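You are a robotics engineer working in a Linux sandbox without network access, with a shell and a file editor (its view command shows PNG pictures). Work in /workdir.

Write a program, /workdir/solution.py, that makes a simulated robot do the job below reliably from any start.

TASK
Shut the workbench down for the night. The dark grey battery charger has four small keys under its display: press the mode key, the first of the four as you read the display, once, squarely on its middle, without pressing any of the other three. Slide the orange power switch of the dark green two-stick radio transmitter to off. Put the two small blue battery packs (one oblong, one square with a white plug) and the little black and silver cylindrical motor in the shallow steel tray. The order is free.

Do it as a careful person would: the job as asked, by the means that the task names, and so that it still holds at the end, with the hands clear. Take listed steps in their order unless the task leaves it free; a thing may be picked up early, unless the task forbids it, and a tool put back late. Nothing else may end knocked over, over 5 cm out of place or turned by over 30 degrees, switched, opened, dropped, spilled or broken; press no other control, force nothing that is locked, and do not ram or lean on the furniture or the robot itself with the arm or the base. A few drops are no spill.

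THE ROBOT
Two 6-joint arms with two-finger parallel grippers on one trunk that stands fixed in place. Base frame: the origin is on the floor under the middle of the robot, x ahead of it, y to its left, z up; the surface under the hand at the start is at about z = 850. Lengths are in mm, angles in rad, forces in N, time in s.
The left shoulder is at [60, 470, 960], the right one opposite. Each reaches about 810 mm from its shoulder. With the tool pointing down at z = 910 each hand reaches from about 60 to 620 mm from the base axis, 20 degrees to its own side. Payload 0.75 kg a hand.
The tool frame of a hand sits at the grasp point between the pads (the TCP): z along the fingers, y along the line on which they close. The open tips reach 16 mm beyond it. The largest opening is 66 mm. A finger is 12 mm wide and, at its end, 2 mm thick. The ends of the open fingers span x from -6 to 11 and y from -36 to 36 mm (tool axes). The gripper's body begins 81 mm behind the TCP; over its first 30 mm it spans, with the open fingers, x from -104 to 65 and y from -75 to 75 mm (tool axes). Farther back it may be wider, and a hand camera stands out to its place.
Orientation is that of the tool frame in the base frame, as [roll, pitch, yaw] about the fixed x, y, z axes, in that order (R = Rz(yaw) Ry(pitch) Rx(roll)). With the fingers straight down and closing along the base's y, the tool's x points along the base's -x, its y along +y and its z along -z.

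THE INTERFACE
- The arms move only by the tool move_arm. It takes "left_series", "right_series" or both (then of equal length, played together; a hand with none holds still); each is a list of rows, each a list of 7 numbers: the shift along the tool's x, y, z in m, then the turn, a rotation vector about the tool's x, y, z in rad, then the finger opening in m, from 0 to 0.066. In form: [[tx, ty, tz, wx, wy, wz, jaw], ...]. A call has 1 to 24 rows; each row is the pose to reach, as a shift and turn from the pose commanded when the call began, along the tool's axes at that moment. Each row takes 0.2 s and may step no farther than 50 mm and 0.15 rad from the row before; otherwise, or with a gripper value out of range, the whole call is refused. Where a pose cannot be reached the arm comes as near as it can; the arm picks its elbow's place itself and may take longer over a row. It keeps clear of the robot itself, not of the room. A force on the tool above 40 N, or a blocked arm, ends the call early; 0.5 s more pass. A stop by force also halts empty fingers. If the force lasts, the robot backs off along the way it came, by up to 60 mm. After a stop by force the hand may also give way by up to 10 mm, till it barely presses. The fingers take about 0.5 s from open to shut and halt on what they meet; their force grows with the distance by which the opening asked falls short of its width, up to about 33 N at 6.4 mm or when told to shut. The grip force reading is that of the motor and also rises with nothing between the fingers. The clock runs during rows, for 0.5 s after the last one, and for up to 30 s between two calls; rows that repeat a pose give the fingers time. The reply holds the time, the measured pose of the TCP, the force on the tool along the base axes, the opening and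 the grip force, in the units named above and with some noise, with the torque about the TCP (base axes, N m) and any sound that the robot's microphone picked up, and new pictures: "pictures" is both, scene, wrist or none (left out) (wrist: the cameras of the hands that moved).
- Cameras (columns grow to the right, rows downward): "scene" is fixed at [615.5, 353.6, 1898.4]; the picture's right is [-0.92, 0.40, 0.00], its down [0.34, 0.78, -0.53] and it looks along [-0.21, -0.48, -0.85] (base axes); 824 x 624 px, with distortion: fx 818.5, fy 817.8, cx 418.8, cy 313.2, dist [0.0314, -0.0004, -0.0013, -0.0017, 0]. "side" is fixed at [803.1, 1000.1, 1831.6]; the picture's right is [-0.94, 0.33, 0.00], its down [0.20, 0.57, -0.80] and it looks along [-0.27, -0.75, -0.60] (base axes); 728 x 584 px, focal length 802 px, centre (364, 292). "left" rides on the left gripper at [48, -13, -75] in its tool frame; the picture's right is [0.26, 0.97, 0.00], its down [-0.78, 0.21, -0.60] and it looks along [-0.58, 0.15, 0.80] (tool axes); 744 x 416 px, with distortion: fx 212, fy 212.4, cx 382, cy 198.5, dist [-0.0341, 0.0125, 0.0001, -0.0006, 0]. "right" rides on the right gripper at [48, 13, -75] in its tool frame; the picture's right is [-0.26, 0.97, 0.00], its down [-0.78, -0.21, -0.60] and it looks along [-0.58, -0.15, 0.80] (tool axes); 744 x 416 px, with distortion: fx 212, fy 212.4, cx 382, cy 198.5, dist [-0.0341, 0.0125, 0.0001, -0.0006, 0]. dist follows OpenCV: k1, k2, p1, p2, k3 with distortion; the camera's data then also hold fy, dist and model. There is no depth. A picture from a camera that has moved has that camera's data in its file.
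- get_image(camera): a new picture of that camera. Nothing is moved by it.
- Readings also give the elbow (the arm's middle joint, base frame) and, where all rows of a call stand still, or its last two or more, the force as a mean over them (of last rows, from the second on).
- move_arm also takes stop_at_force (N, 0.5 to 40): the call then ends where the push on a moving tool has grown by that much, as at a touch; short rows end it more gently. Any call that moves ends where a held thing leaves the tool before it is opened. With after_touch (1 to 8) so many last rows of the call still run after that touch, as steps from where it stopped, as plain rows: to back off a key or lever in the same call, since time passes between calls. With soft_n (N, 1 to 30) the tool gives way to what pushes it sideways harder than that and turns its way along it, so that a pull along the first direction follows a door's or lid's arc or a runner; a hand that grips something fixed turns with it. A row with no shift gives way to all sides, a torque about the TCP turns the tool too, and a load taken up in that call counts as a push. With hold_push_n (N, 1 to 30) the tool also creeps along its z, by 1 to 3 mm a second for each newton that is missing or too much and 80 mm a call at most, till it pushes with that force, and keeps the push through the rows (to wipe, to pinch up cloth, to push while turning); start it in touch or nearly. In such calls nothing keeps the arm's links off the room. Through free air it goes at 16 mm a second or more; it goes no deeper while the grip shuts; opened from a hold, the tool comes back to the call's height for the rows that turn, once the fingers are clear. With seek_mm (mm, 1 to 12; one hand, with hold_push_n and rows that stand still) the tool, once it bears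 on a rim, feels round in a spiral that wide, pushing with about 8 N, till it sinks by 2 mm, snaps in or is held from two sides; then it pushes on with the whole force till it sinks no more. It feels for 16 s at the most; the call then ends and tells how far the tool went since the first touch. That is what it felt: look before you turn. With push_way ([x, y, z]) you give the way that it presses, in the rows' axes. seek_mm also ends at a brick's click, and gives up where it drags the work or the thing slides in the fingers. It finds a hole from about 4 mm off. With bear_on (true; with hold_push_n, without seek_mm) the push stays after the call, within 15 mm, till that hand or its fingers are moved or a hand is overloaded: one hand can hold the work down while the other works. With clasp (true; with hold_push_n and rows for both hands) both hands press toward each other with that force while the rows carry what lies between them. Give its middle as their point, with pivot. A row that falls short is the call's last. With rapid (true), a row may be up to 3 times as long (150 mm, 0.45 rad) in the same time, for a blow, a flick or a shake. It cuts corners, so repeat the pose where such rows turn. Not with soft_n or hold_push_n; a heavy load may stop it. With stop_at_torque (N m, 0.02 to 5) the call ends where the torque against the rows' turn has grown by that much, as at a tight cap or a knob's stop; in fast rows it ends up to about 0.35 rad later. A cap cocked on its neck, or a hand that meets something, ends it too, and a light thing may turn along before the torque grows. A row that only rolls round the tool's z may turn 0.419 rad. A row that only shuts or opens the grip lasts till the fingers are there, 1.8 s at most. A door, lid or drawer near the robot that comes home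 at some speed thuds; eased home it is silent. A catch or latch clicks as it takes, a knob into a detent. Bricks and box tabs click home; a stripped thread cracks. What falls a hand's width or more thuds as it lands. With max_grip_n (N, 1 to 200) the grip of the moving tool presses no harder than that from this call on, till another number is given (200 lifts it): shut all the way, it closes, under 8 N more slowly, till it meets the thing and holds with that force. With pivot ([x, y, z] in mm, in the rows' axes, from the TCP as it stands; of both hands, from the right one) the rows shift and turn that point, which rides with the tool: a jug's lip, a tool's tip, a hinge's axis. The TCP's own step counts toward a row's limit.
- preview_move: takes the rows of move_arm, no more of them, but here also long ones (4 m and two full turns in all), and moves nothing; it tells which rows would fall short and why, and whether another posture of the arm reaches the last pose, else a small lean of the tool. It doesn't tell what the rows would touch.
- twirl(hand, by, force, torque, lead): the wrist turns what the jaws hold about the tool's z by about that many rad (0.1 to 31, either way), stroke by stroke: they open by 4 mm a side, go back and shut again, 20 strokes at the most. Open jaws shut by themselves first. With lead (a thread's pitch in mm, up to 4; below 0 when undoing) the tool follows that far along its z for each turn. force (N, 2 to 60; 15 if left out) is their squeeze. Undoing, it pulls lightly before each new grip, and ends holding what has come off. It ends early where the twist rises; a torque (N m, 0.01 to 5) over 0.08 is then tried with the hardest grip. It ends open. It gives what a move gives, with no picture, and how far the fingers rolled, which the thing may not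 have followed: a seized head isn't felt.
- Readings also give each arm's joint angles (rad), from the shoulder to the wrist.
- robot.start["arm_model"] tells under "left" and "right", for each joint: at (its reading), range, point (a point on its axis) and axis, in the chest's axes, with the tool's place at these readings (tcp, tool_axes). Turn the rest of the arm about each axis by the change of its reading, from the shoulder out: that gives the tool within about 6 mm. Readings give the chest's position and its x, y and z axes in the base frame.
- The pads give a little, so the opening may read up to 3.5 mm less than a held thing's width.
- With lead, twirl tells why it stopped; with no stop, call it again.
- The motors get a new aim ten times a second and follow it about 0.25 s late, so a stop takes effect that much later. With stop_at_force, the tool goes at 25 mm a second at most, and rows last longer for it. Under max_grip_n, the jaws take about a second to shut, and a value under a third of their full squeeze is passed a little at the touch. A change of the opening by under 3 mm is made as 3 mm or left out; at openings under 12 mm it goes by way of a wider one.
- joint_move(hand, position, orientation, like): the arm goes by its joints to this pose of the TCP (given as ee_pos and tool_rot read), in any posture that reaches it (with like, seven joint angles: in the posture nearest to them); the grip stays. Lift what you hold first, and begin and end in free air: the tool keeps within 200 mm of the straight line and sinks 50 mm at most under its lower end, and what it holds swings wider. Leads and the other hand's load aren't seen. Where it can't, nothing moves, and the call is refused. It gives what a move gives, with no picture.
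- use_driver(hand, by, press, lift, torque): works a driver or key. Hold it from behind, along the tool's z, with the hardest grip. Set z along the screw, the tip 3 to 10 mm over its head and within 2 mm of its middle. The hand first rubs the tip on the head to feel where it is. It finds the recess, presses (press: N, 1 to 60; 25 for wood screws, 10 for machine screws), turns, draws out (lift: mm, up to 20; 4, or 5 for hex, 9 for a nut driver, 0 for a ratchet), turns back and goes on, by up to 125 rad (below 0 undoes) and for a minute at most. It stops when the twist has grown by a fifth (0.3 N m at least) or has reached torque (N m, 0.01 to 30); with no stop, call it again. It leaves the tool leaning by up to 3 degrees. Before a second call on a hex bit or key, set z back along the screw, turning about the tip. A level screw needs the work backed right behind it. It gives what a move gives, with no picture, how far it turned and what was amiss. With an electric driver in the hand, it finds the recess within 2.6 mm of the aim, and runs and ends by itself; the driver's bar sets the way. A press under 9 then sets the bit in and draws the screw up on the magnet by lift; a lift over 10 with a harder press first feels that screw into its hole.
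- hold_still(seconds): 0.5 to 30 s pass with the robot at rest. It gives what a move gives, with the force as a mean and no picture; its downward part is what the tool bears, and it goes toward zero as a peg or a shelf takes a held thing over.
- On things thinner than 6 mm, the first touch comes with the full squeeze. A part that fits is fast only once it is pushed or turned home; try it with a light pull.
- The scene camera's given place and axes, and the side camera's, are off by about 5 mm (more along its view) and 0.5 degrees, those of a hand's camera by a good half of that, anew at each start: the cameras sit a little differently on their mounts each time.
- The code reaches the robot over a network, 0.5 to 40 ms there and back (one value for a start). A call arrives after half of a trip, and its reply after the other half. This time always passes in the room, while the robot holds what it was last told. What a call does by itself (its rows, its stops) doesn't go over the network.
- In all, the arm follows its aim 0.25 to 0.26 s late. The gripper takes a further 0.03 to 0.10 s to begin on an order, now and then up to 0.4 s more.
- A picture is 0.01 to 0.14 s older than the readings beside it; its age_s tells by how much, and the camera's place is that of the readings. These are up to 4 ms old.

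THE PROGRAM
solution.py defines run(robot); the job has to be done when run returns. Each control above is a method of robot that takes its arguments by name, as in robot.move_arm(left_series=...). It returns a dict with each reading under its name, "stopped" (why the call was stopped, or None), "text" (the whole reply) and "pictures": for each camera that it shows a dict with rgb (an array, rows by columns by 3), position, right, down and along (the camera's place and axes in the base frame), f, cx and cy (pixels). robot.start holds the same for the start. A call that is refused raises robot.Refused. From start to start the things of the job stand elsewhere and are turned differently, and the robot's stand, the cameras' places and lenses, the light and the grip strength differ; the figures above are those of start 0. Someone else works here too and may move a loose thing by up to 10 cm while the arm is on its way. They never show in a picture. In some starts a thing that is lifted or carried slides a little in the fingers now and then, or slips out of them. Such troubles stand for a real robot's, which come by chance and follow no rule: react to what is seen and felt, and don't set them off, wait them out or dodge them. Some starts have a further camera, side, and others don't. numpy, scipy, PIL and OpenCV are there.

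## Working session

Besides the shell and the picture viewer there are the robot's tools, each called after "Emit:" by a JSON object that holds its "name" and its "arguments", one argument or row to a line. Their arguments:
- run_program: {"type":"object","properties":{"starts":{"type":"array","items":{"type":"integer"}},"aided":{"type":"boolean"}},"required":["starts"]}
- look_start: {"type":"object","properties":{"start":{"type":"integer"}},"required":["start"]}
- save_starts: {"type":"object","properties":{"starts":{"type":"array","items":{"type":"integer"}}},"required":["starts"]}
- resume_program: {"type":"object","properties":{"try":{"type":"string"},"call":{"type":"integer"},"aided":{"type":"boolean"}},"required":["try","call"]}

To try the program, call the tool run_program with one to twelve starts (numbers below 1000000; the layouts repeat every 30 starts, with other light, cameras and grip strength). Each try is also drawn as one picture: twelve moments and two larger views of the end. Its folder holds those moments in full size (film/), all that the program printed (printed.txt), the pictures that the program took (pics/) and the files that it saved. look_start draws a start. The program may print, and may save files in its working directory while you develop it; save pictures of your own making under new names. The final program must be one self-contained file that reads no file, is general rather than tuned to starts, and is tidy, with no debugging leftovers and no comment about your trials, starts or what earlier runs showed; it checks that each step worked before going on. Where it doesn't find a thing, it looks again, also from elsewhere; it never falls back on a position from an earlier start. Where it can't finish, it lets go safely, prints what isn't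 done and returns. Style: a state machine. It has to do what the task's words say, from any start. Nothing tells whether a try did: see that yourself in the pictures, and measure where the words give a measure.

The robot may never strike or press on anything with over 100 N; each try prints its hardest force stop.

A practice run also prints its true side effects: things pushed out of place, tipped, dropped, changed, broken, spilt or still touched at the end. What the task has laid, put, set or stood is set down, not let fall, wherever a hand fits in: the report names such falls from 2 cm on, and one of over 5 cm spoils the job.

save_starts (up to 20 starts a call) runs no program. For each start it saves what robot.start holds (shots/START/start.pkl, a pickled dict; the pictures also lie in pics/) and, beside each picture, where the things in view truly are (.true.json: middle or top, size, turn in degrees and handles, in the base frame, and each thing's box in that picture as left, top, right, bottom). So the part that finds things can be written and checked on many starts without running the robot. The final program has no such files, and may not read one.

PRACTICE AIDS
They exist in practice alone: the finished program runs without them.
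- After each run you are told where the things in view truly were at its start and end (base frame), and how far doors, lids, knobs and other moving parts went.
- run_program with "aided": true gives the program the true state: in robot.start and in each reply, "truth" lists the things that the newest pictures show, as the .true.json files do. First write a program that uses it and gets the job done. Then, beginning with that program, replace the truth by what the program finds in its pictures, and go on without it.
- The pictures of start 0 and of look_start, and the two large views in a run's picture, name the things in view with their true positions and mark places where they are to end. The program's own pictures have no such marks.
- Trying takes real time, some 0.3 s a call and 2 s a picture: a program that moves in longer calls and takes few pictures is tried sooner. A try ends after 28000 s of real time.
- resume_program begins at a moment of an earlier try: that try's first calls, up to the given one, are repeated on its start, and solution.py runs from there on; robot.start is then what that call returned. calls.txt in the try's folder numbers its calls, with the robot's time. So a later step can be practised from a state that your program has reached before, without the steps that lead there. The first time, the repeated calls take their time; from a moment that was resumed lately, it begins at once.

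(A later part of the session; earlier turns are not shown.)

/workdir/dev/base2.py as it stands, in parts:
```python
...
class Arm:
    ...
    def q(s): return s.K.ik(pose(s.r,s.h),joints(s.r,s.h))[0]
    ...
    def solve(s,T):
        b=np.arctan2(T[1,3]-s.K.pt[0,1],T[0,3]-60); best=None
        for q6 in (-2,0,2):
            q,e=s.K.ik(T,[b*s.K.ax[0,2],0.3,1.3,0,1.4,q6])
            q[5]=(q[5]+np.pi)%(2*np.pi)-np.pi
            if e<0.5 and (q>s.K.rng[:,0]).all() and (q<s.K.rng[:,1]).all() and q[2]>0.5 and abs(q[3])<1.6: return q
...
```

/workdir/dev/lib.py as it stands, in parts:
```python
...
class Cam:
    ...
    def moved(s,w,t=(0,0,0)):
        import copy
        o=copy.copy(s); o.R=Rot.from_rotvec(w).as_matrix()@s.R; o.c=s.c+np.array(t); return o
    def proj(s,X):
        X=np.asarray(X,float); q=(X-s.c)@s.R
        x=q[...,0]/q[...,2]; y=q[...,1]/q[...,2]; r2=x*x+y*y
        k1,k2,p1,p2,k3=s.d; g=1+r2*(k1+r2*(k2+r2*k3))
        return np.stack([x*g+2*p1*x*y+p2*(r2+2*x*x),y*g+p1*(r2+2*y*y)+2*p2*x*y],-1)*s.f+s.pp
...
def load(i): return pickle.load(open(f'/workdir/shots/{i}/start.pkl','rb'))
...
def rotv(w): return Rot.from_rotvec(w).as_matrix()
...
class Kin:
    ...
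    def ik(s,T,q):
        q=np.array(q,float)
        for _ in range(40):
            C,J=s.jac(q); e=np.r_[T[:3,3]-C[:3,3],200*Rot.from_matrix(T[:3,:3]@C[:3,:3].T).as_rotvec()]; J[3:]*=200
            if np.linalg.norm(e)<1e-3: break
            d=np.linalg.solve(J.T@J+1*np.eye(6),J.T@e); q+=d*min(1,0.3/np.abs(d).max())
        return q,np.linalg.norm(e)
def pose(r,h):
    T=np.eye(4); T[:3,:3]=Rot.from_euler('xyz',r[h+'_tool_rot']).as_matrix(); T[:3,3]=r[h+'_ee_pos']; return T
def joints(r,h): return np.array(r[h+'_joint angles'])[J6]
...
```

Emit:
{"name": "run_program", "arguments": {
  "starts": [8,3,4,13],
  "aided": true
}}

```text
start 8: the program ran to its end; ended at 107 s after 55 calls; force stops 0; side effects: none; picture: runs/005_start8/film.png
truly, at the start (base frame, mm): charger mode key middle [759.0, -212.0, 883.0], slid to -0.0 (shut 0.0, open 1.0); radio power switch middle [406.0, 134.0, 892.0], slid to 10.0 (shut 0.0, open 10.0); flat battery pack middle [285.0, -158.0, 856.0], turned -100.0 degrees; steel parts tray top [420.0, -96.0, 852.0], turned -90.0 degrees; small battery pack middle [284.0, -25.0, 855.0], turned 4.0 degrees; brushless motor middle [281.0, -285.0, 858.0], turned -119.0 degrees; charger minus key middle [761.0, -230.0, 883.0], slid to -0.0 (shut 0.0, open 1.0); charger plus key middle [764.0, -248.0, 883.0], slid to -0.0 (shut 0.0, open 1.0); charger start key middle [766.0, -265.0, 883.0], slid to -0.0 (shut 0.0, open 1.0); steering stick middle [434.0, 88.0, 913.0], turned to 0.0 degrees (shut 0.0, open 25.0); throttle stick middle [434.0, 180.0, 913.0], turned to -0.0 degrees (shut 0.0, open 25.0); radio transmitter middle [434.0, 134.0, 869.0], turned -90.0 degrees; steel parts tray middle [420.0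, -96.0, 860.0], turned -90.0 degrees; front right wheel middle [581.0, -280.0, 966.0], turned to -0.0 degrees (shut 0.0, open 360.0); front left wheel middle [581.0, -382.0, 938.0], turned to -0.0 degrees (shut 0.0, open 360.0); cream pack balance plug middle [656.0, -276.0, 988.0], turned -35.0 degrees
truly, at the end (base frame, mm): charger mode key middle [759.0, -212.0, 883.0], slid to -0.0 (shut 0.0, open 1.0); radio power switch middle [406.0, 134.0, 892.0], slid to 10.0 (shut 0.0, open 10.0); flat battery pack middle [285.0, -158.0, 856.0], turned -100.0 degrees; steel parts tray top [420.0, -96.0, 852.0], turned -90.0 degrees; small battery pack middle [284.0, -25.0, 855.0], turned 4.0 degrees; brushless motor middle [281.0, -285.0, 858.0], turned -119.0 degrees; charger minus key middle [761.0, -230.0, 883.0], slid to -0.0 (shut 0.0, open 1.0); charger plus key middle [764.0, -248.0, 883.0], slid to -0.0 (shut 0.0, open 1.0); charger start key middle [766.0, -265.0, 883.0], slid to -0.0 (shut 0.0, open 1.0); front left wheel middle [581.0, -382.0, 938.0], turned to -0.0 degrees (shut 0.0, open 360.0); front right wheel middle [581.0, -280.0, 966.0], turned to -0.0 degrees (shut 0.0, open 360.0); throttle stick middle [434.0, 180.0, 913.0], turned to -0.0 degrees (shut 0.0, open 25.0); charge lead socket middle [594.0, -484.0, 857.0], turned 49.0 degrees; motor lead middle [593.0, -437.0, 856.0], turned -90.0 degrees; crawler chassis middle [663.0, -331.0, 967.0], turned -90.0 degrees; battery pack middle [678.0, -331.0, 989.0], turned -90.0 degrees
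truly, parts that move: charger mode key slides from 0 (shut) to 1 (open) mm: -0 at the start, -0 to -0 on the way, -0 at the end; radio power switch slides from 0 (shut) to 10 (open) mm: 10 at the start, 10 to 10 on the way, 10 at the end; charger minus key slides from 0 (shut) to 1 (open) mm: -0 at the start, -0 to -0 on the way, -0 at the end; charger plus key slides from 0 (shut) to 1 (open) mm: -0 at the start, -0 to -0 on the way, -0 at the end; charger start key slides from 0 (shut) to 1 (open) mm: -0 at the start, -0 to -0 on the way, -0 at the end; steering stick turns from 0 (shut) to 25 (open) degrees: 0 at the start, 0 to 0 on the way, 0 at the end; throttle stick turns from 0 (shut) to 25 (open) degrees: -0 at the start, -0 to -0 on the way, -0 at the end; front right wheel turns from 0 (shut) to 360 (open) degrees: -0 at the start, -0 to -0 on the way, -0 at the end

start 3: the program ran to its end; ended at 102 s after 55 calls; force stops 0; side effects: none; picture: runs/005_start3/film.png
truly, at the start (base frame, mm): charger mode key middle [759.0, -262.0, 883.0], slid to -0.0 (shut 0.0, open 1.0); radio power switch middle [476.0, 180.0, 892.0], slid to 10.0 (shut 0.0, open 10.0); flat battery pack middle [261.0, -43.0, 856.0], turned -80.0 degrees; steel parts tray top [490.0, -50.0, 852.0], turned -90.0 degrees; small battery pack middle [330.0, 117.0, 855.0], turned -65.0 degrees; brushless motor middle [345.0, -118.0, 858.0], turned 15.0 degrees; charger minus key middle [761.0, -280.0, 883.0], slid to -0.0 (shut 0.0, open 1.0); charger plus key middle [764.0, -298.0, 883.0], slid to -0.0 (shut 0.0, open 1.0); charger start key middle [766.0, -315.0, 883.0], slid to -0.0 (shut 0.0, open 1.0); steering stick middle [504.0, 134.0, 913.0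], turned to 0.0 degrees (shut 0.0, open 25.0); throttle stick middle [504.0, 226.0, 913.0], turned to -0.0 degrees (shut 0.0, open 25.0); radio transmitter middle [504.0, 180.0, 869.0], turned -90.0 degrees; steel parts tray middle [490.0, -50.0, 860.0], turned -90.0 degrees; front left wheel middle [581.0, -432.0, 938.0], turned to -0.0 degrees (shut 0.0, open 360.0); charge lead socket middle [594.0, -534.0, 857.0], turned 49.0 degrees; motor lead middle [593.0, -487.0, 856.0], turned -90.0 degrees
truly, at the end (base frame, mm): charger mode key middle [759.0, -262.0, 883.0], slid to -0.0 (shut 0.0, open 1.0); radio power switch middle [476.0, 180.0, 892.0], slid to 10.0 (shut 0.0, open 10.0); flat battery pack middle [261.0, -43.0, 856.0], turned -80.0 degrees; steel parts tray top [490.0, -50.0, 852.0], turned -90.0 degrees; small battery pack middle [330.0, 117.0, 855.0], turned -65.0 degrees; brushless motor middle [345.0, -118.0, 858.0], turned 15.0 degrees; charger minus key middle [761.0, -280.0, 883.0], slid to -0.0 (shut 0.0, open 1.0); charger plus key middle [764.0, -298.0, 883.0], slid to -0.0 (shut 0.0, open 1.0); charger start key middle [766.0, -315.0, 883.0], slid to -0.0 (shut 0.0, open 1.0); steering tie rod middle [566.0, -382.0, 957.0], turned to -0.0 degrees (shut 0.0, open 30.0); front left wheel middle [581.0, -432.0, 938.0], turned to -0.0 degrees (shut 0.0, open 360.0); right steering knuckle middle [581.0, -340.0, 963.0], turned to 0.0 degrees (shut 0.0, open 28.0); front right wheel middle [581.0, -330.0, 966.0], turned to -0.0 degrees (shut 0.0, open 360.0); throttle stick middle [504.0, 226.0, 913.0], turned to -0.0 degrees (shut 0.0, open 25.0); balance wire middle [660.0, -343.0, 996.0]; crawler chassis middle [663.0, -381.0, 967.0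], turned -90.0 degrees
truly, parts that move: charger mode key slides from 0 (shut) to 1 (open) mm: -0 at the start, -0 to -0 on the way, -0 at the end; radio power switch slides from 0 (shut) to 10 (open) mm: 10 at the start, 10 to 10 on the way, 10 at the end; charger minus key slides from 0 (shut) to 1 (open) mm: -0 at the start, -0 to -0 on the way, -0 at the end; charger plus key slides from 0 (shut) to 1 (open) mm: -0 at the start, -0 to -0 on the way, -0 at the end; charger start key slides from 0 (shut) to 1 (open) mm: -0 at the start, -0 to -0 on the way, -0 at the end; steering stick turns from 0 (shut) to 25 (open) degrees: 0 at the start, 0 to 0 on the way, 0 at the end; throttle stick turns from 0 (shut) to 25 (open) degrees: -0 at the start, -0 to -0 on the way, -0 at the end; front left wheel turns from 0 (shut) to 360 (open) degrees: -0 at the start, -0 to -0 on the way, -0 at the end

start 4: the program ran to its end; ended at 100 s after 53 calls; force stops 0; side effects: none; picture: runs/005_start4/film.png
truly, at the start (base frame, mm): charger mode key middle [759.0, -262.0, 883.0], slid to -0.0 (shut 0.0, open 1.0); radio power switch middle [406.0, 15.0, 892.0], slid to 10.0 (shut 0.0, open 10.0); flat battery pack middle [374.0, -360.0, 856.0], turned 31.0 degrees; steel parts tray top [420.0, -215.0, 852.0], turned -90.0 degrees; small battery pack middle [248.0, -228.0, 855.0], turned -160.0 degrees; brushless motor middle [342.0, -420.0, 858.0], turned -147.0 degrees; charger minus key middle [761.0, -280.0, 883.0], slid to -0.0 (shut 0.0, open 1.0); charger plus key middle [764.0, -298.0, 883.0], slid to -0.0 (shut 0.0, open 1.0); charger start key middle [766.0, -315.0, 883.0], slid to -0.0 (shut 0.0, open 1.0); steel parts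 tray middle [420.0, -215.0, 860.0], turned -90.0 degrees; front right wheel middle [581.0, -330.0, 966.0], turned to -0.0 degrees (shut 0.0, open 360.0); front left wheel middle [581.0, -432.0, 938.0], turned to -0.0 degrees (shut 0.0, open 360.0); steering stick middle [434.0, -31.0, 913.0], turned to 0.0 degrees (shut 0.0, open 25.0); cream pack balance plug middle [656.0, -326.0, 988.0], turned -35.0 degrees
truly, at the end (base frame, mm): charger mode key middle [759.0, -262.0, 883.0], slid to -0.0 (shut 0.0, open 1.0); radio power switch middle [406.0, 15.0, 892.0], slid to 10.0 (shut 0.0, open 10.0); flat battery pack middle [374.0, -360.0, 856.0], turned 31.0 degrees; steel parts tray top [420.0, -215.0, 852.0], turned -90.0 degrees; small battery pack middle [248.0, -228.0, 855.0], turned -160.0 degrees; brushless motor middle [342.0, -420.0, 858.0], turned -147.0 degrees; charger minus key middle [761.0, -280.0, 883.0], slid to -0.0 (shut 0.0, open 1.0); charger plus key middle [764.0, -298.0, 883.0], slid to -0.0 (shut 0.0, open 1.0); charger start key middle [766.0, -315.0, 883.0], slid to -0.0 (shut 0.0, open 1.0); steering tie rod middle [566.0, -382.0, 957.0], turned to -0.0 degrees (shut 0.0, open 30.0); front left wheel middle [581.0, -432.0, 938.0], turned to -0.0 degrees (shut 0.0, open 360.0); front right wheel middle [581.0, -330.0, 966.0], turned to -0.0 degrees (shut 0.0, open 360.0); steel parts tray middle [420.0, -215.0, 860.0], turned -90.0 degrees; crawler chassis middle [663.0, -381.0, 967.0], turned -90.0 degrees; cream pack balance plug middle [656.0, -326.0, 988.0], turned -35.0 degrees; motor lead middle [593.0, -487.0, 856.0], turned -90.0 degrees
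truly, parts that move: charger mode key slides from 0 (shut) to 1 (open) mm: -0 at the start, -0 to -0 on the way, -0 at the end; radio power switch slides from 0 (shut) to 10 (open) mm: 10 at the start, 10 to 10 on the way, 10 at the end; charger minus key slides from 0 (shut) to 1 (open) mm: -0 at the start, -0 to -0 on the way, -0 at the end; charger plus key slides from 0 (shut) to 1 (open) mm: -0 at the start, -0 to -0 on the way, -0 at the end; charger start key slides from 0 (shut) to 1 (open) mm: -0 at the start, -0 to -0 on the way, -0 at the end; front right wheel turns from 0 (shut) to 360 (open) degrees: -0 at the start, -0 to -0 on the way, -0 at the end; front left wheel turns from 0 (shut) to 360 (open) degrees: -0 at the start, -0 to -0 on the way, -0 at the end; steering stick turns from 0 (shut) to 25 (open) degrees: 0 at the start, 0 to 0 on the way, 0 at the end
unreachable [ 393.4   55.3 1080. ]
unreachable [ 373.    52.7 1080. ]

start 13: the program ran to its end; ended at 108 s after 53 calls; force stops 0; side effects: none; picture: runs/005_start13/film.png
truly, at the start (base frame, mm): charger mode key middle [759.0, -312.0, 883.0], slid to -0.0 (shut 0.0, open 1.0); radio power switch middle [406.0, 175.0, 892.0], slid to 10.0 (shut 0.0, open 10.0); flat battery pack middle [442.0, -162.0, 856.0], turned 166.0 degrees; steel parts tray top [420.0, -55.0, 852.0], turned -90.0 degrees; small battery pack middle [289.0, -124.0, 855.0], turned -180.0 degrees; brushless motor middle [399.0, -233.0, 858.0], turned 26.0 degrees; charger minus key middle [761.0, -330.0, 883.0], slid to -0.0 (shut 0.0, open 1.0); charger plus key middle [764.0, -348.0, 883.0], slid to -0.0 (shut 0.0, open 1.0); charger start key middle [766.0, -365.0, 883.0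], slid to -0.0 (shut 0.0, open 1.0); steering stick middle [434.0, 129.0, 913.0], turned to 0.0 degrees (shut 0.0, open 25.0); throttle stick middle [434.0, 221.0, 913.0], turned to -0.0 degrees (shut 0.0, open 25.0); radio transmitter middle [434.0, 175.0, 869.0], turned -90.0 degrees; steel parts tray middle [420.0, -55.0, 860.0], turned -90.0 degrees; cleaning brush middle [580.0, 245.0, 867.0], turned -10.0 degrees; front left wheel middle [581.0, -482.0, 938.0], turned to -0.0 degrees (shut 0.0, open 360.0)
truly, at the end (base frame, mm): charger mode key middle [759.0, -312.0, 883.0], slid to -0.0 (shut 0.0, open 1.0); radio power switch middle [406.0, 175.0, 892.0], slid to 10.0 (shut 0.0, open 10.0); flat battery pack middle [442.0, -162.0, 856.0], turned 166.0 degrees; steel parts tray top [420.0, -55.0, 852.0], turned -90.0 degrees; small battery pack middle [289.0, -124.0, 855.0], turned -180.0 degrees; brushless motor middle [399.0, -233.0, 858.0], turned 26.0 degrees; charger minus key middle [761.0, -330.0, 883.0], slid to -0.0 (shut 0.0, open 1.0); charger plus key middle [764.0, -348.0, 883.0], slid to -0.0 (shut 0.0, open 1.0); charger start key middle [766.0, -365.0, 883.0], slid to -0.0 (shut 0.0, open 1.0); steering tie rod middle [566.0, -432.0, 957.0], turned to -0.0 degrees (shut 0.0, open 30.0); front right wheel middle [581.0, -380.0, 966.0], turned to -0.0 degrees (shut 0.0, open 360.0); front left wheel middle [581.0, -482.0, 938.0], turned to -0.0 degrees (shut 0.0, open 360.0); throttle stick middle [434.0, 221.0, 913.0], turned to -0.0 degrees (shut 0.0, open 25.0); cream pack balance plug middle [656.0, -376.0, 988.0], turned -35.0 degrees; crawler chassis middle [663.0, -431.0, 967.0], turned -90.0 degrees; battery pack middle [678.0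, -431.0, 989.0], turned -90.0 degrees
truly, parts that move: charger mode key slides from 0 (shut) to 1 (open) mm: -0 at the start, -0 to -0 on the way, -0 at the end; radio power switch slides from 0 (shut) to 10 (open) mm: 10 at the start, 10 to 10 on the way, 10 at the end; charger minus key slides from 0 (shut) to 1 (open) mm: -0 at the start, -0 to -0 on the way, -0 at the end; charger plus key slides from 0 (shut) to 1 (open) mm: -0 at the start, -0 to -0 on the way, -0 at the end; charger start key slides from 0 (shut) to 1 (open) mm: -0 at the start, -0 to -0 on the way, -0 at the end; steering stick turns from 0 (shut) to 25 (open) degrees: 0 at the start, 0 to 0 on the way, 0 at the end; throttle stick turns from 0 (shut) to 25 (open) degrees: -0 at the start, -0 to -0 on the way, -0 at the end; front left wheel turns from 0 (shut) to 360 (open) degrees: -0 at the start, -0 to -0 on the way, -0 at the end
unreachable [ 393.7   34.2 1080. ]
unreachable [ 379.1   24.  1005. ]
```

```bash
cd /workdir; ls runs; cat runs/*/printed.txt | grep -E "STOP|unreach"; du -sh runs; df -h . | tail -1
```

```text
003_start0
004_start0
005_start13
005_start3
005_start4
005_start8
unreachable [ 393.7   34.2 1080. ]
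unreachable [ 379.1   24.  1005. ]
unreachable [ 393.4   55.3 1080. ]
unreachable [ 373.    52.7 1080. ]
369M	runs
/dev/vda        252G  2.1G   80G   3% /
```

```bash
cd /workdir/dev; cat > reg.py <<'E'
from lib import *
import sys, time, scipy.sparse as sp
RES=1.5; X0,X1,Y0,Y1=200,620,-650,450
xs=np.arange(X0,X1,RES); ys=np.arange(Y0,Y1,RES)
G=np.stack([*np.meshgrid(xs,ys),np.full((len(ys),len(xs)),850.)],-1)   # row=y, col=x
def texture(cam,mode='g'):
    f=cam.rgb.astype('f4'); b=cv2.GaussianBlur(f,(0,0),1.2); R,Gc,B=b[...,0],b[...,1],b[...,2]
    red=((R>1.3*Gc)&(R>1.25*B)&(R>45)&(Gc>0.25*R)&(B>0.75*Gc)).astype('u1')
    red=cv2.erode(red,np.ones((7,7),'u1'),borderValue=0)
    sig={'g':np.log(f.sum(2)/3+8),'r':np.log(f[...,0]+8),'d':np.log(np.maximum(f[...,0]**2.2-f[...,1]**2.2,50))/2.2}[mode]
    uv=cam.proj(G).astype('f4'); q=(G-cam.c)@cam.R
    bad=(q[...,2]<10)|(np.hypot(q[...,0],q[...,1])>2.0*q[...,2])|(np.linalg.norm(q,axis=-1)>2.6*(cam.c[2]-850)); uv[bad]=-10
    m=cv2.remap(red,uv,None,cv2.INTER_NEAREST).astype('f4'); o=cv2.remap(cv2.GaussianBlur(sig,(0,0),0.8),uv,None,cv2.INTER_LINEAR)*m
    nb=lambda s:cv2.GaussianBlur(o,(0,0),s)/np.maximum(cv2.GaussianBlur(m,(0,0),s),1e-3)
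    t=(nb(1.0)-nb(4))*m
    t/=np.sqrt(cv2.GaussianBlur(t*t,(0,0),6)/np.maximum(cv2.GaussianBlur(m,(0,0),6),1e-3))+1e-3
    return t,m
def match(A,B,S,H=14,step=16,thr=0.5):
    (a,ma),(b,mb)=A,B; out=[]
    ok=(cv2.blur(ma,(2*H+1,)*2)>0.8)&(cv2.blur(mb,(2*H+1,)*2)>0.6)
    bp=np.pad(b,S)
    for r in range(H,a.shape[0]-H,step):
        for c in range(H,a.shape[1]-H,step):
            if not ok[r,c]: continue
            sc=cv2.matchTemplate(bp[r-H:r+H+1+2*S,c-H:c+H+1+2*S],a[r-H:r+H+1,c-H:c+H+1],cv2.TM_CCORR)/(2*H+1)**2
            _,v,_,(i,j)=cv2.minMaxLoc(sc)
            if v<thr*0.7 or min(i,j)==0 or max(i,j)==2*S: continue
            di=0.5*(sc[j,i-1]-sc[j,i+1])/(sc[j,i-1]-2*v+sc[j,i+1]); dj=0.5*(sc[j-1,i]-sc[j+1,i])/(sc[j-1,i]-2*v+sc[j+1,i])
            out.append([c,r,c+i+di-S,r+j+dj-S,v])
    out=np.array(out).reshape(-1,5)
    if len(out)<8: return out[:0],len(out)
    _,inl=cv2.findHomography(out[:,:2],out[:,2:4],cv2.RANSAC,1.0)
    if inl is None or inl.sum()<8: return out[:0],len(out)
    return out[inl.ravel()>0],len(out)
def world(m): return np.c_[X0+m[:,0]*RES,Y0+m[:,1]*RES,np.full(len(m),850.)]
def run(path,mode='r'):
    log=pickle.load(open(path+'/log.pkl','rb')); V=[]
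    for n,kw,r,qc in log[1:]:
        for h in ('right','left'):
            if h in r.get('pictures',{}) and kw.get('pictures')=='wrist': V.append(dict(h=h,r=r,cam=Cam(r['pictures'][h]),qc=qc))
    x=np.zeros((len(V),6))
    # anchors from the true boxes
    for v in V:
        A=[]
        for t in v['r']['truth']:
            b=t.get('box')
            if b and t['name'] in('flat battery pack','small battery pack','brushless motor','radio power switch','charger mode key','charger start key','steering stick','throttle stick'): A.append((t['centre'],[(b[0]+b[2])/2,(b[1]+b[3])/2]))
        v['A']=A
    M=[]
    for it,S in enumerate((26,10,4)):
        cams=[v['cam'].moved(p[:3],p[3:]) for v,p in zip(V,x)]; Tx=[texture(c,mode) for c in cams]; M=[]
        for i in range(len(V)):
            ov=sorted([(-(Tx[i][1]*Tx[j][1]).sum(),j) for j in range(i)])[:7]
            for _,j in ov:
                m,n=match(Tx[i],Tx[j],S)
                if len(m): M.append((i,j,(world(m[:,:2])-cams[i].c)@cams[i].R,(world(m[:,2:4])-cams[j].c)@cams[j].R))
        for k in range(6):
            cams=[v['cam'].moved(p[:3],p[3:]) for v,p in zip(V,x)]
            N=np.zeros((x.size,x.size)); g=np.zeros(x.size); ee=[]
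            def hit(c,q):
                d=q@c.R.T; d=d*((850-c.c[2])/d[:,2])[:,None]; P=np.eye(3)[None,:2]-(d[:,:2]/d[:,2:])[:,:,None]*np.array([0,0,1.])
                return (c.c+d)[:,:2],np.concatenate([np.cross(d[:,None,:],P),P],2)
            for i,j,a,b in M:
                pa,Ja=hit(cams[i],a); pb,Jb=hit(cams[j],b); e=pa-pb; n=np.linalg.norm(e,axis=1); ee.append(n)
                w=1/0.7**2/(1+(n/(1.0 if k>1 else 8))**2); J=np.concatenate([Ja,-Jb],2); ix=np.r_[6*i:6*i+6,6*j:6*j+6]
                N[np.ix_(ix,ix)]+=np.einsum('n,nka,nkb->ab',w,J,J); g[ix]+=np.einsum('n,nka,nk->a',w,J,e)
            ea=[]
            for i,v in enumerate(V):
                ix=np.r_[6*i:6*i+6]; W=np.diag([1/0.06**2]*3+[1/12**2]*3); N[np.ix_(ix,ix)]+=W; g[ix]+=W@x[i]
                for X,u in v['A']:
                    e=cams[i].proj(X)-u; J=np.array([(cams[i].moved(d[:3],d[3:]).proj(X)-u-e)/1e-5 for d in np.eye(6)*1e-5]).T
                    w=1/1.5**2/(1+(np.linalg.norm(e)/(2 if k>1 else 15))**2); N[np.ix_(ix,ix)]+=w*J.T@J; g[ix]+=w*J.T@e; ea.append(np.linalg.norm(e))
            d=-np.linalg.solve(N,g).reshape(-1,6)
            x[:,:3]=(Rot.from_rotvec(d[:,:3])*Rot.from_rotvec(x[:,:3])).as_rotvec(); x[:,3:]+=d[:,3:]
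        print(path,mode,'pairs',len(M),'matches',sum(len(m[2]) for m in M),'med err',np.median(np.concatenate(ee)),'anchor',np.median(ea),flush=True)
    sd=np.sqrt(np.diag(np.linalg.inv(N))).reshape(-1,6)
    cnt=np.zeros(len(V),int)
    for i,j,a,b in M: cnt[i]+=len(a); cnt[j]+=len(a)
    out=[dict(h=v['h'],r={k:w for k,w in v['r'].items() if k!='pictures'},R0=v['cam'].R,c0=v['cam'].c,x=p,sd=s,n=c,qc=v['qc']) for v,p,s,c in zip(V,x,sd,cnt)]
    pickle.dump((log[0][2]['arm_model'],out),open(path+'/reg.pkl','wb'))
    return out
if __name__=='__main__':
    np.set_printoptions(precision=1,suppress=True,linewidth=170)
    for mode in sys.argv[2]:
        t=time.time(); out=run(sys.argv[1],mode); print(time.time()-t)
E
cd /workdir/dev; python3 reg.py ../runs/005_start8 gdr
```

```text
../runs/005_start8 g pairs 301 matches 18044 med err 0.44237219075288914 anchor nan
../runs/005_start8 g pairs 326 matches 13975 med err 0.47768213337910664 anchor nan
../runs/005_start8 g pairs 325 matches 14850 med err 0.46587347747744867 anchor nan
18.795478582382202
../runs/005_start8 d pairs 305 matches 23450 med err 0.3295908369034519 anchor nan
../runs/005_start8 d pairs 329 matches 17872 med err 0.33041370080460225 anchor nan
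../runs/005_start8 d pairs 329 matches 19651 med err 0.3201948929271164 anchor nan
18.406229734420776
../runs/005_start8 r pairs 304 matches 21457 med err 0.3738005562010271 anchor nan
../runs/005_start8 r pairs 329 matches 16058 med err 0.3894251725801884 anchor nan
../runs/005_start8 r pairs 329 matches 17566 med err 0.37697954372654024 anchor nan
19.037880897521973
numpy/_core/fromnumeric.py:3860: RuntimeWarning: Mean of empty slice.
  return _methods._mean(a, axis=axis, dtype=dtype,
numpy/_core/_methods.py:144: RuntimeWarning: invalid value encountered in scalar divide
  ret = ret.dtype.type(ret / rcount)
```

```bash
cd /workdir/dev; python3 -c "
import pickle
log=pickle.load(open('../runs/005_start8/log.pkl','rb'))
print(log[3][2]['truth'][:4])
print({k:v for k,v in log[3][2]['pictures']['right'].items() if k!='rgb'})
"; ls ../runs/005_start8/pics | head -12 | tr '\n' ' '
```

```text
[{'name': 'charger mode key', 'centre': [759.0, -212.0, 883.0], 'handles': [[758.0, -212.0, 885.0]], 'moves': 'slides', 'axis': [0.43, 0.06, -0.9], 'now': -0.0, 'shut_open': [0.0, 1.0]}, {'name': 'radio power switch', 'centre': [406.0, 134.0, 892.0], 'handles': [[406.0, 134.0, 894.0]], 'moves': 'slides', 'axis': [1.0, 0.0, 0.0], 'now': 10.0, 'shut_open': [0.0, 10.0]}, {'name': 'flat battery pack', 'centre': [285.0, -158.0, 856.0], 'size': [30.0, 31.0, 13.0], 'yaw': -100.0, 'tilt': 0, 'foot_top_z': [850.0, 863.0]}, {'name': 'steel parts tray', 'top': [420.0, -96.0, 852.0], 'size': [108.0, 66.0], 'yaw': -90.0}]
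{'position': array([ 292.6, -268.8, 1074.9]), 'right': array([-0.391 ,  0.9204,  0.0036]), 'down': array([0.7371, 0.3108, 0.6   ]), 'along': array([ 0.5511,  0.2373, -0.8   ]), 'f': 212.0, 'cx': 382.0, 'cy': 198.5, 'fy': 212.4, 'dist': array([-0.0341,  0.0125,  0.0001, -0.0006,  0.    ]), 'model': 'radial', 'age_s': 0.045}
000_left.json 000_left.png 000_right.json 000_right.png 000_scene.json 000_scene.png 000_side.json 000_side.png 002_right.json 002_right.png 004_right.json 004_right.png 
```

```bash
cd /workdir/dev; python3 - <<'E'
s=open('reg.py').read()
a=s.index("        A=[]\n"); b=s.index("        v['A']=A")
s=s[:a]+'''        A=[]; hsv=cv2.cvtColor(v['cam'].rgb,cv2.COLOR_RGB2HSV).astype(int); f=v['cam'].rgb.astype(int)
        TT={t['name']:t for t in log[0][2]['truth'] if 'centre' in t}
        for nm,m in (('small battery pack',(hsv[...,0]>105)&(hsv[...,0]<135)&(hsv[...,1]>70)),('flat battery pack',(hsv[...,0]>105)&(hsv[...,0]<135)&(hsv[...,1]>70)),('radio power switch',(hsv[...,0]>2)&(hsv[...,0]<14)&(hsv[...,1]>130)&(hsv[...,2]>130))):
            X=np.array(TT[nm]['centre']); q=(X-v['cam'].c)@v['cam'].R
            if q[2]<50: continue
            u=v['cam'].proj(X); n,lab,st,ce=cv2.connectedComponentsWithStats(cv2.morphologyEx(m.astype('u1'),cv2.MORPH_CLOSE,np.ones((3,3))))
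            c=[(st[k,4],k) for k in range(1,n) if np.linalg.norm(ce[k]-u)<35 and st[k,4]>15]
            if c:
                pts=np.argwhere(lab==max(c)[1])[:,::-1]; hull=cv2.convexHull(pts.astype('i4')); mo=cv2.moments(hull)
                if mo['m00']>0: A.append((X,np.array([mo['m10'],mo['m01']])/mo['m00']))
'''+s[b:]
open('reg.py','w').write(s)
E
for s in 8 3; do python3 reg.py ../runs/005_start$s d | tail -2 & done; wait; for s in 4 13; do python3 reg.py ../runs/005_start$s d | tail -2 & done; wait
cat > t3.py <<'E'
from lib import *
import sys
np.set_printoptions(precision=1,suppress=True,linewidth=190)
am,out=pickle.load(open(sys.argv[1]+'/reg.pkl','rb'))
for o in out:
    h=o['h']; K=Kin({'arm_model':am},h); T=pose(o['r'],h); q=joints(o['r'],h); x=o['x']
    Tt=np.eye(4); Tt[:3,:3]=rotv(x[:3])@T[:3,:3]; Tt[:3,3]=o['c0']+x[3:]+rotv(x[:3])@(T[:3,3]-o['c0'])
    q0,_=K.ik(T,q); q1,_=K.ik(Tt,q)
    print(h[0],'%5d'%o['n'],'q',q.round(1),'rot',np.degrees(x[:3]),'tcp',Tt[:3,3]-T[:3,3],'dq deg',np.degrees(q1-q0),'lag',np.round((q0-o['qc'])*1000).astype(int))
E
python3 t3.py ../runs/005_start8
```

```text
../runs/005_start8 d pairs 329 matches 20114 med err 0.32767216136790545 anchor 19.615700531360844
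20.275094985961914
../runs/005_start3 d pairs 329 matches 23314 med err 0.29246612796475535 anchor 12.221013245189003
22.16050887107849
../runs/005_start4 d pairs 315 matches 15491 med err 0.35584371091612116 anchor 18.232847668127548
16.392313480377197
../runs/005_start13 d pairs 315 matches 18230 med err 0.3318518821503229 anchor 22.133770970364836
18.75194215774536
r  3044 q [0.7 0.  1.5 0.  1.6 0. ] rot [-1.8 -3.6 -3.2] tcp [  9.5  43.9 -55.9] dq deg [  6.    6.3   2.8  -3.7 -10.4   9.6] lag [ 2 19 -7  2  5  6]
r  1425 q [0.7 0.  1.8 0.  1.4 0. ] rot [-1.6 -3.5 -2.3] tcp [  9.7  45.1 -42. ] dq deg [ 6.1  7.8 -1.6 -3.8 -7.4  9.6] lag [ 1 -2 -1  2 -1  5]
r   950 q [ 0.3 -0.2  1.9  0.   1.1 -0. ] rot [-1.7 -2.3 -2.1] tcp [  4.1  65.1 -40.4] dq deg [12.5  6.2  1.5 -7.2 -8.5 17.5] lag [-5 18  0 10  0 -6]
r  2791 q [ 0.6 -0.   1.5  0.   1.6 -0. ] rot [-2.1 -3.4 -3.2] tcp [  7.5  49.3 -56.6] dq deg [  7.6   6.    3.6  -3.9 -10.8  11.2] lag [ -8 -11  16   6 -12  -3]
r  1808 q [ 0.4  0.   1.4  0.   1.6 -0. ] rot [-2.8 -3.  -3.2] tcp [ -0.1  56.7 -56.8] dq deg [  9.6   4.1   5.7  -4.  -10.9  13.2] lag [-4 -6  7  7  1 -8]
r  1824 q [1.  0.3 1.2 0.  1.4 0.5] rot [ 0.5 -2.4 -3.3] tcp [  8.6  14.2 -52.6] dq deg [  1.2   1.9   7.6  -3.  -11.1   4.8] lag [-2 -4  3  1 11 -4]
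r   455 q [0.6 0.1 1.8 0.  1.2 0.5] rot [-2.  -3.1 -1.6] tcp [  3.6  42.9 -30.9] dq deg [ 6.6  6.4 -2.6 -3.8 -4.9  9.9] lag [-5 28 -6  8 -2 -6]
r   840 q [0.6 0.1 1.6 0.  1.4 1. ] rot [-2.1 -3.3 -2.4] tcp [  2.5  35.2 -43.8] dq deg [ 5.7  5.3  1.6 -3.7 -7.9  9.1] lag [-5 22 10  6 -6 -7]
r   859 q [0.9 0.3 1.1 0.  1.5 1.6] rot [ 0.2 -2.1 -3.3] tcp [ -3.9   6.6 -56.4] dq deg [  2.   -1.2  12.9  -3.1 -13.    5.6] lag [-4 -2 -3  3 10 -6]
r   484 q [0.5 0.1 1.9 0.  1.2 1.6] rot [-2.3 -2.8 -1.5] tcp [ -5.1  41.7 -31.3] dq deg [ 7.8  4.7  0.2 -3.7 -5.9 11.1] lag [-4 13  7  7 -2 -8]
r   513 q [0.8 0.  1.9 0.  1.3 2.1] rot [-1.  -3.2 -1.8] tcp [  7.2  24.3 -35.5] dq deg [ 3.4  5.7 -0.  -3.3 -6.9  6.6] lag [-7 15  8  4 -2 -5]
r  1716 q [ 0.7 -0.   1.6  0.   1.1  2.6] rot [ 0.3 -1.6 -2.3] tcp [-16.   31.9 -55.5] dq deg [  6.5   2.2   8.4  -5.3 -11.7  10.8] lag [ -2  23  12   5   1 -12]
r   313 q [ 0.5 -0.1  2.1  0.   1.1  2.1] rot [-1.9 -2.6 -1.5] tcp [  0.9  41.6 -31.7] dq deg [ 8.   6.4 -0.9 -3.6 -6.4 11.2] lag [  1  24  -8   5 -10   1]
r   933 q [ 0.8 -0.   1.5  0.   1.6  1. ] rot [-1.4 -3.5 -3.2] tcp [ 13.1  30.4 -56.6] dq deg [  3.8   5.2   4.5  -3.6 -11.    7.4] lag [-4 -9 12  3 -3  0]
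r   638 q [0.8 0.1 1.6 0.  1.2 0.5] rot [-0.1 -2.4 -2.4] tcp [  3.6  30.8 -43.2] dq deg [ 4.   5.2  1.9 -4.1 -8.4  7.7] lag [ -1  -9 -13   2  14  10]
r   475 q [0.5 0.1 1.8 0.  1.2 0. ] rot [-2.2 -2.9 -1.8] tcp [  0.1  53.6 -32.8] dq deg [ 8.6  6.2 -1.9 -4.1 -5.4 12. ] lag [  4  -6 -11   7  -5   5]
r   704 q [ 0.4 -0.2  2.2  0.   1.  -0. ] rot [-1.3 -2.3 -1.6] tcp [ 12.5  62.5 -32. ] dq deg [11.8  9.1 -2.6 -7.3 -7.3 17.3] lag [  5  20 -10   9   7   0]
r   570 q [ 0.4  0.1  1.6  0.   1.5 -0.5] rot [-2.4 -3.2 -2.6] tcp [ -1.8  58.4 -46. ] dq deg [ 9.5  5.8  1.3 -4.  -8.3 13. ] lag [-4 -8 11  6 -3  1]
r   385 q [ 0.6  0.1  1.9  0.   1.2 -1. ] rot [-1.5 -3.3 -1.6] tcp [  1.   54.7 -32. ] dq deg [ 8.2  7.8 -3.8 -3.6 -5.2 11.4] lag [ -5  21 -12   5   6  -1]
r   481 q [ 0.9  0.2  1.4 -0.   1.  -1.6] rot [ 1.3 -1.5 -1.9] tcp [-17.   25.  -41.1] dq deg [ 4.3  2.5  4.8 -4.1 -9.   8.1] lag [-1 -7 12 -3  6  4]
r   375 q [ 0.5  0.1  1.9  0.   1.2 -1.6] rot [-1.9 -3.  -1.6] tcp [ -7.   62.  -32.1] dq deg [10.4  6.5 -2.  -3.6 -5.6 13.6] lag [  3  26 -14   8  -1  -1]
r   221 q [ 0.9  0.3  1.3  0.   1.6 -2.1] rot [-0.2 -3.5 -2.8] tcp [-14.7  23.1 -46.7] dq deg [ 4.5  1.7  6.5 -3.2 -9.8  7.9] lag [-2 -6  6  0 -4 10]
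r   170 q [ 0.8  0.2  1.7  0.   1.3 -2.6] rot [-0.8 -3.3 -1.8] tcp [-16.3  31.8 -31.8] dq deg [ 6.   3.4  1.5 -3.2 -6.3  9.1] lag [ 5 19 -6  2  4  4]
r   783 q [ 0.7  0.1  1.4  0.   1.4 -2.1] rot [-0.1 -2.4 -2.9] tcp [-20.8  40.8 -54.2] dq deg [  7.4   2.    7.9  -4.5 -11.2  11.2] lag [ -2  16  23   4 -13  -6]
r   113 q [ 0.7  0.1  1.9  0.   0.7 -1.1] rot [ 0.8 -1.5 -0.8] tcp [-11.1  50.2 -24.7] dq deg [ 7.2  5.9 -2.4 -6.3 -4.7 12.2] lag [-1 20 -8  5 10 -9]
r  1721 q [ 0.4 -0.5  2.   0.   1.4 -0. ] rot [-1.2 -2.5 -3.1] tcp [ 25.2  60.4 -51.7] dq deg [ 12.2   9.9   2.6  -6.9 -13.2  16.8] lag [ -9   4   2  11  -8 -21]
r  1464 q [ 0.4 -0.5  2.   0.   1.4 -0. ] rot [-1.2 -2.5 -3.1] tcp [ 25.3  60.3 -51.8] dq deg [ 12.2   9.9   2.6  -6.8 -13.2  16.8] lag [-9  3  3 10 -3 -8]
r  1320 q [ 0.4 -0.5  2.   0.   1.4 -0. ] rot [-1.2 -2.4 -3.1] tcp [ 25.4  60.3 -51.8] dq deg [ 12.2   9.9   2.6  -6.8 -13.2  16.8] lag [ -9   3   4  11  -3 -11]
r  1540 q [ 0.4 -0.5  2.   0.   1.4 -0. ] rot [-1.2 -2.4 -3.1] tcp [ 25.5  60.4 -51.7] dq deg [ 12.2   9.9   2.5  -6.8 -13.2  16.8] lag [ -9   2   5  11  -3 -11]
r  1229 q [ 0.4 -0.5  2.   0.   1.4 -0. ] rot [-1.2 -2.4 -3.1] tcp [ 25.5  60.3 -51.7] dq deg [ 12.2   9.9   2.5  -6.8 -13.2  16.8] lag [-10   2   6  11  -4 -12]
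l   478 q [ 0.7 -0.1  1.9  0.   0.9  0. ] rot [ 2.5  2.4 -0.5] tcp [ -4.2 -50.2 -41.1] dq deg [ 6.7  9.7 -3.9 -3.2 -2.3  7.7] lag [-1 11 -1  6  5  0]
l   752 q [ 1.   0.4  1.1  0.   1.6 -0. ] rot [ 2.3  2.3 -0.7] tcp [  3.9 -18.8 -41.5] dq deg [ 0.4  7.2 -4.   0.8  0.  -0.3] lag [ -5 -23  21   2  -7  -1]
l  1173 q [ 0.8  0.2  1.3  0.   1.7 -0.5] rot [ 2.   2.8 -0.7] tcp [ -8.4 -40.5 -53. ] dq deg [ 3.9  7.4 -0.6  1.  -3.6  3.2] lag [-2 16  0  4 -6  2]
l   999 q [ 0.8  0.2  1.2  0.   1.7 -1. ] rot [ 1.9  2.8 -0.7] tcp [-20.3 -44.1 -54.9] dq deg [ 5.6  5.4  2.6  0.8 -4.8  4.9] lag [ -3 -19  15   6  -9  -1]
l   189 q [ 0.8 -0.   1.9  0.   0.9 -1.6] rot [ 2.6  2.3 -0.5] tcp [-18.6 -47.3 -41.5] dq deg [ 7.3  8.1 -2.7 -3.5 -1.7  8.6] lag [ -9   9   0   8   8 -10]
l   701 q [ 0.9 -0.   1.6  0.   1.1 -2.1] rot [ 2.8  1.8 -0.6] tcp [-17.2 -34.7 -57.7] dq deg [ 5.5  6.1  2.8 -2.6 -5.4  5.7] lag [ -7 -16  24   8 -10  -5]
l   170 q [ 1.   0.3  1.3  0.   1.5 -2.6] rot [ 2.3  2.2 -0.7] tcp [-16.4 -16.4 -40.2] dq deg [ 2.6  4.1  1.5  0.6 -2.5  1.8] lag [ -4 -21  23   3 -14   2]
l   228 q [ 0.9  0.4  1.2  0.   1.6 -1.6] rot [ 2.2  2.6 -0.8] tcp [-19.8 -27.  -43.8] dq deg [ 3.5  5.1  0.3  0.8 -2.1  2.7] lag [ -2 -15   8   5  -2  -4]
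l   602 q [ 0.8  0.1  1.7  0.   1.4 -0.5] rot [ 1.8  2.9 -0.7] tcp [ -6.9 -50.1 -39.6] dq deg [ 5.2  9.7 -5.3  1.1 -1.2  4.3] lag [ 0 15  1  7 -3 -9]
l   567 q [ 0.7  0.1  1.3  0.   1.7 -0. ] rot [ 1.6  3.  -0.7] tcp [-13.3 -47.5 -55.1] dq deg [ 5.8  6.2  2.   0.8 -5.   5. ] lag [ -3 -23  17  11  -6  -7]
l   338 q [0.9 0.3 1.3 0.  1.2 0.5] rot [ 2.5  2.1 -0.8] tcp [ -2.1 -17.3 -42. ] dq deg [ 1.3  5.8 -1.4  0.1 -1.1  0.6] lag [ -6 -15  -5   6  14  -9]
l   467 q [0.7 0.2 1.5 0.  1.5 1. ] rot [ 1.5  2.9 -0.7] tcp [-12.4 -32.1 -42.3] dq deg [ 3.9  5.8 -0.2  1.  -2.5  3. ] lag [ -6  22  -3   9 -10 -12]
l   396 q [ 0.9 -0.1  1.9  0.   0.9  1.6] rot [ 2.6  1.9 -0.5] tcp [  0.9 -27.5 -45.6] dq deg [ 2.8  8.  -1.3 -1.3 -3.4  2.9] lag [-7 12 -3 10  7 -9]
l   447 q [0.9 0.4 1.1 0.  1.6 2.1] rot [ 2.1  2.4 -0.7] tcp [ -8.9  -5.3 -43.6] dq deg [ 0.9  2.3  4.6  0.8 -3.8  0.2] lag [ -5 -19  14   1  -7  -7]
l   284 q [0.8 0.1 1.6 0.  1.1 2.6] rot [ 2.3  2.2 -0.6] tcp [-16.4 -19.9 -42.8] dq deg [ 3.5  4.7  1.5 -0.4 -3.   3.1] lag [ -4  16  -3   9   9 -14]
l   361 q [0.7 0.1 1.7 0.  1.2 1.6] rot [ 1.9  2.6 -0.7] tcp [-17.4 -33.1 -44.6] dq deg [ 5.3  5.2  1.4 -0.9 -3.4  4.9] lag [-1 16 -1 11 -5 -3]
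l   606 q [1.1 0.3 1.4 0.  1.2 0. ] rot [ 2.7  1.6 -0.6] tcp [  8.9 -19.1 -44. ] dq deg [ 0.1  7.3 -3.2  0.3 -1.  -0.6] lag [ -5 -22  18   3  -8   1]
l   441 q [1.1 0.3 1.3 0.  1.3 0. ] rot [ 2.7  1.6 -0.7] tcp [  9.2 -19.2 -43.8] dq deg [ 0.   7.4 -3.4  0.3 -0.8 -0.7] lag [ -3 -18  11   1   0   1]
l   255 q [1.1 0.3 1.3 0.  1.3 0. ] rot [ 2.7  1.7 -0.7] tcp [  9.2 -19.  -43.7] dq deg [-0.   7.3 -3.3  0.3 -0.8 -0.7] lag [ -3 -18  11   1  -3   1]
l   198 q [1.1 0.3 1.3 0.  1.2 0. ] rot [ 2.8  1.8 -0.7] tcp [  9.8 -18.8 -43.1] dq deg [-0.1  7.5 -3.7  0.5 -0.4 -0.9] lag [ -3 -17  11   1  -3   1]
l   432 q [1.1 0.3 1.3 0.  1.2 0. ] rot [ 2.8  1.6 -0.6] tcp [  9.  -18.9 -43.7] dq deg [ 0.   7.3 -3.3  0.2 -0.8 -0.6] lag [ -3 -17  10   3  -5   0]/workdir/dev/reg.py:11: RuntimeWarning: overflow encountered in cast
  uv=cam.proj(G).astype('f4'); q=(G-cam.c)@cam.R
/workdir/dev/reg.py:11: RuntimeWarning: overflow encountered in cast
  uv=cam.proj(G).astype('f4'); q=(G-cam.c)@cam.R
/workdir/dev/reg.py:11: RuntimeWarning: overflow encountered in cast
  uv=cam.proj(G).astype('f4'); q=(G-cam.c)@cam.R
```

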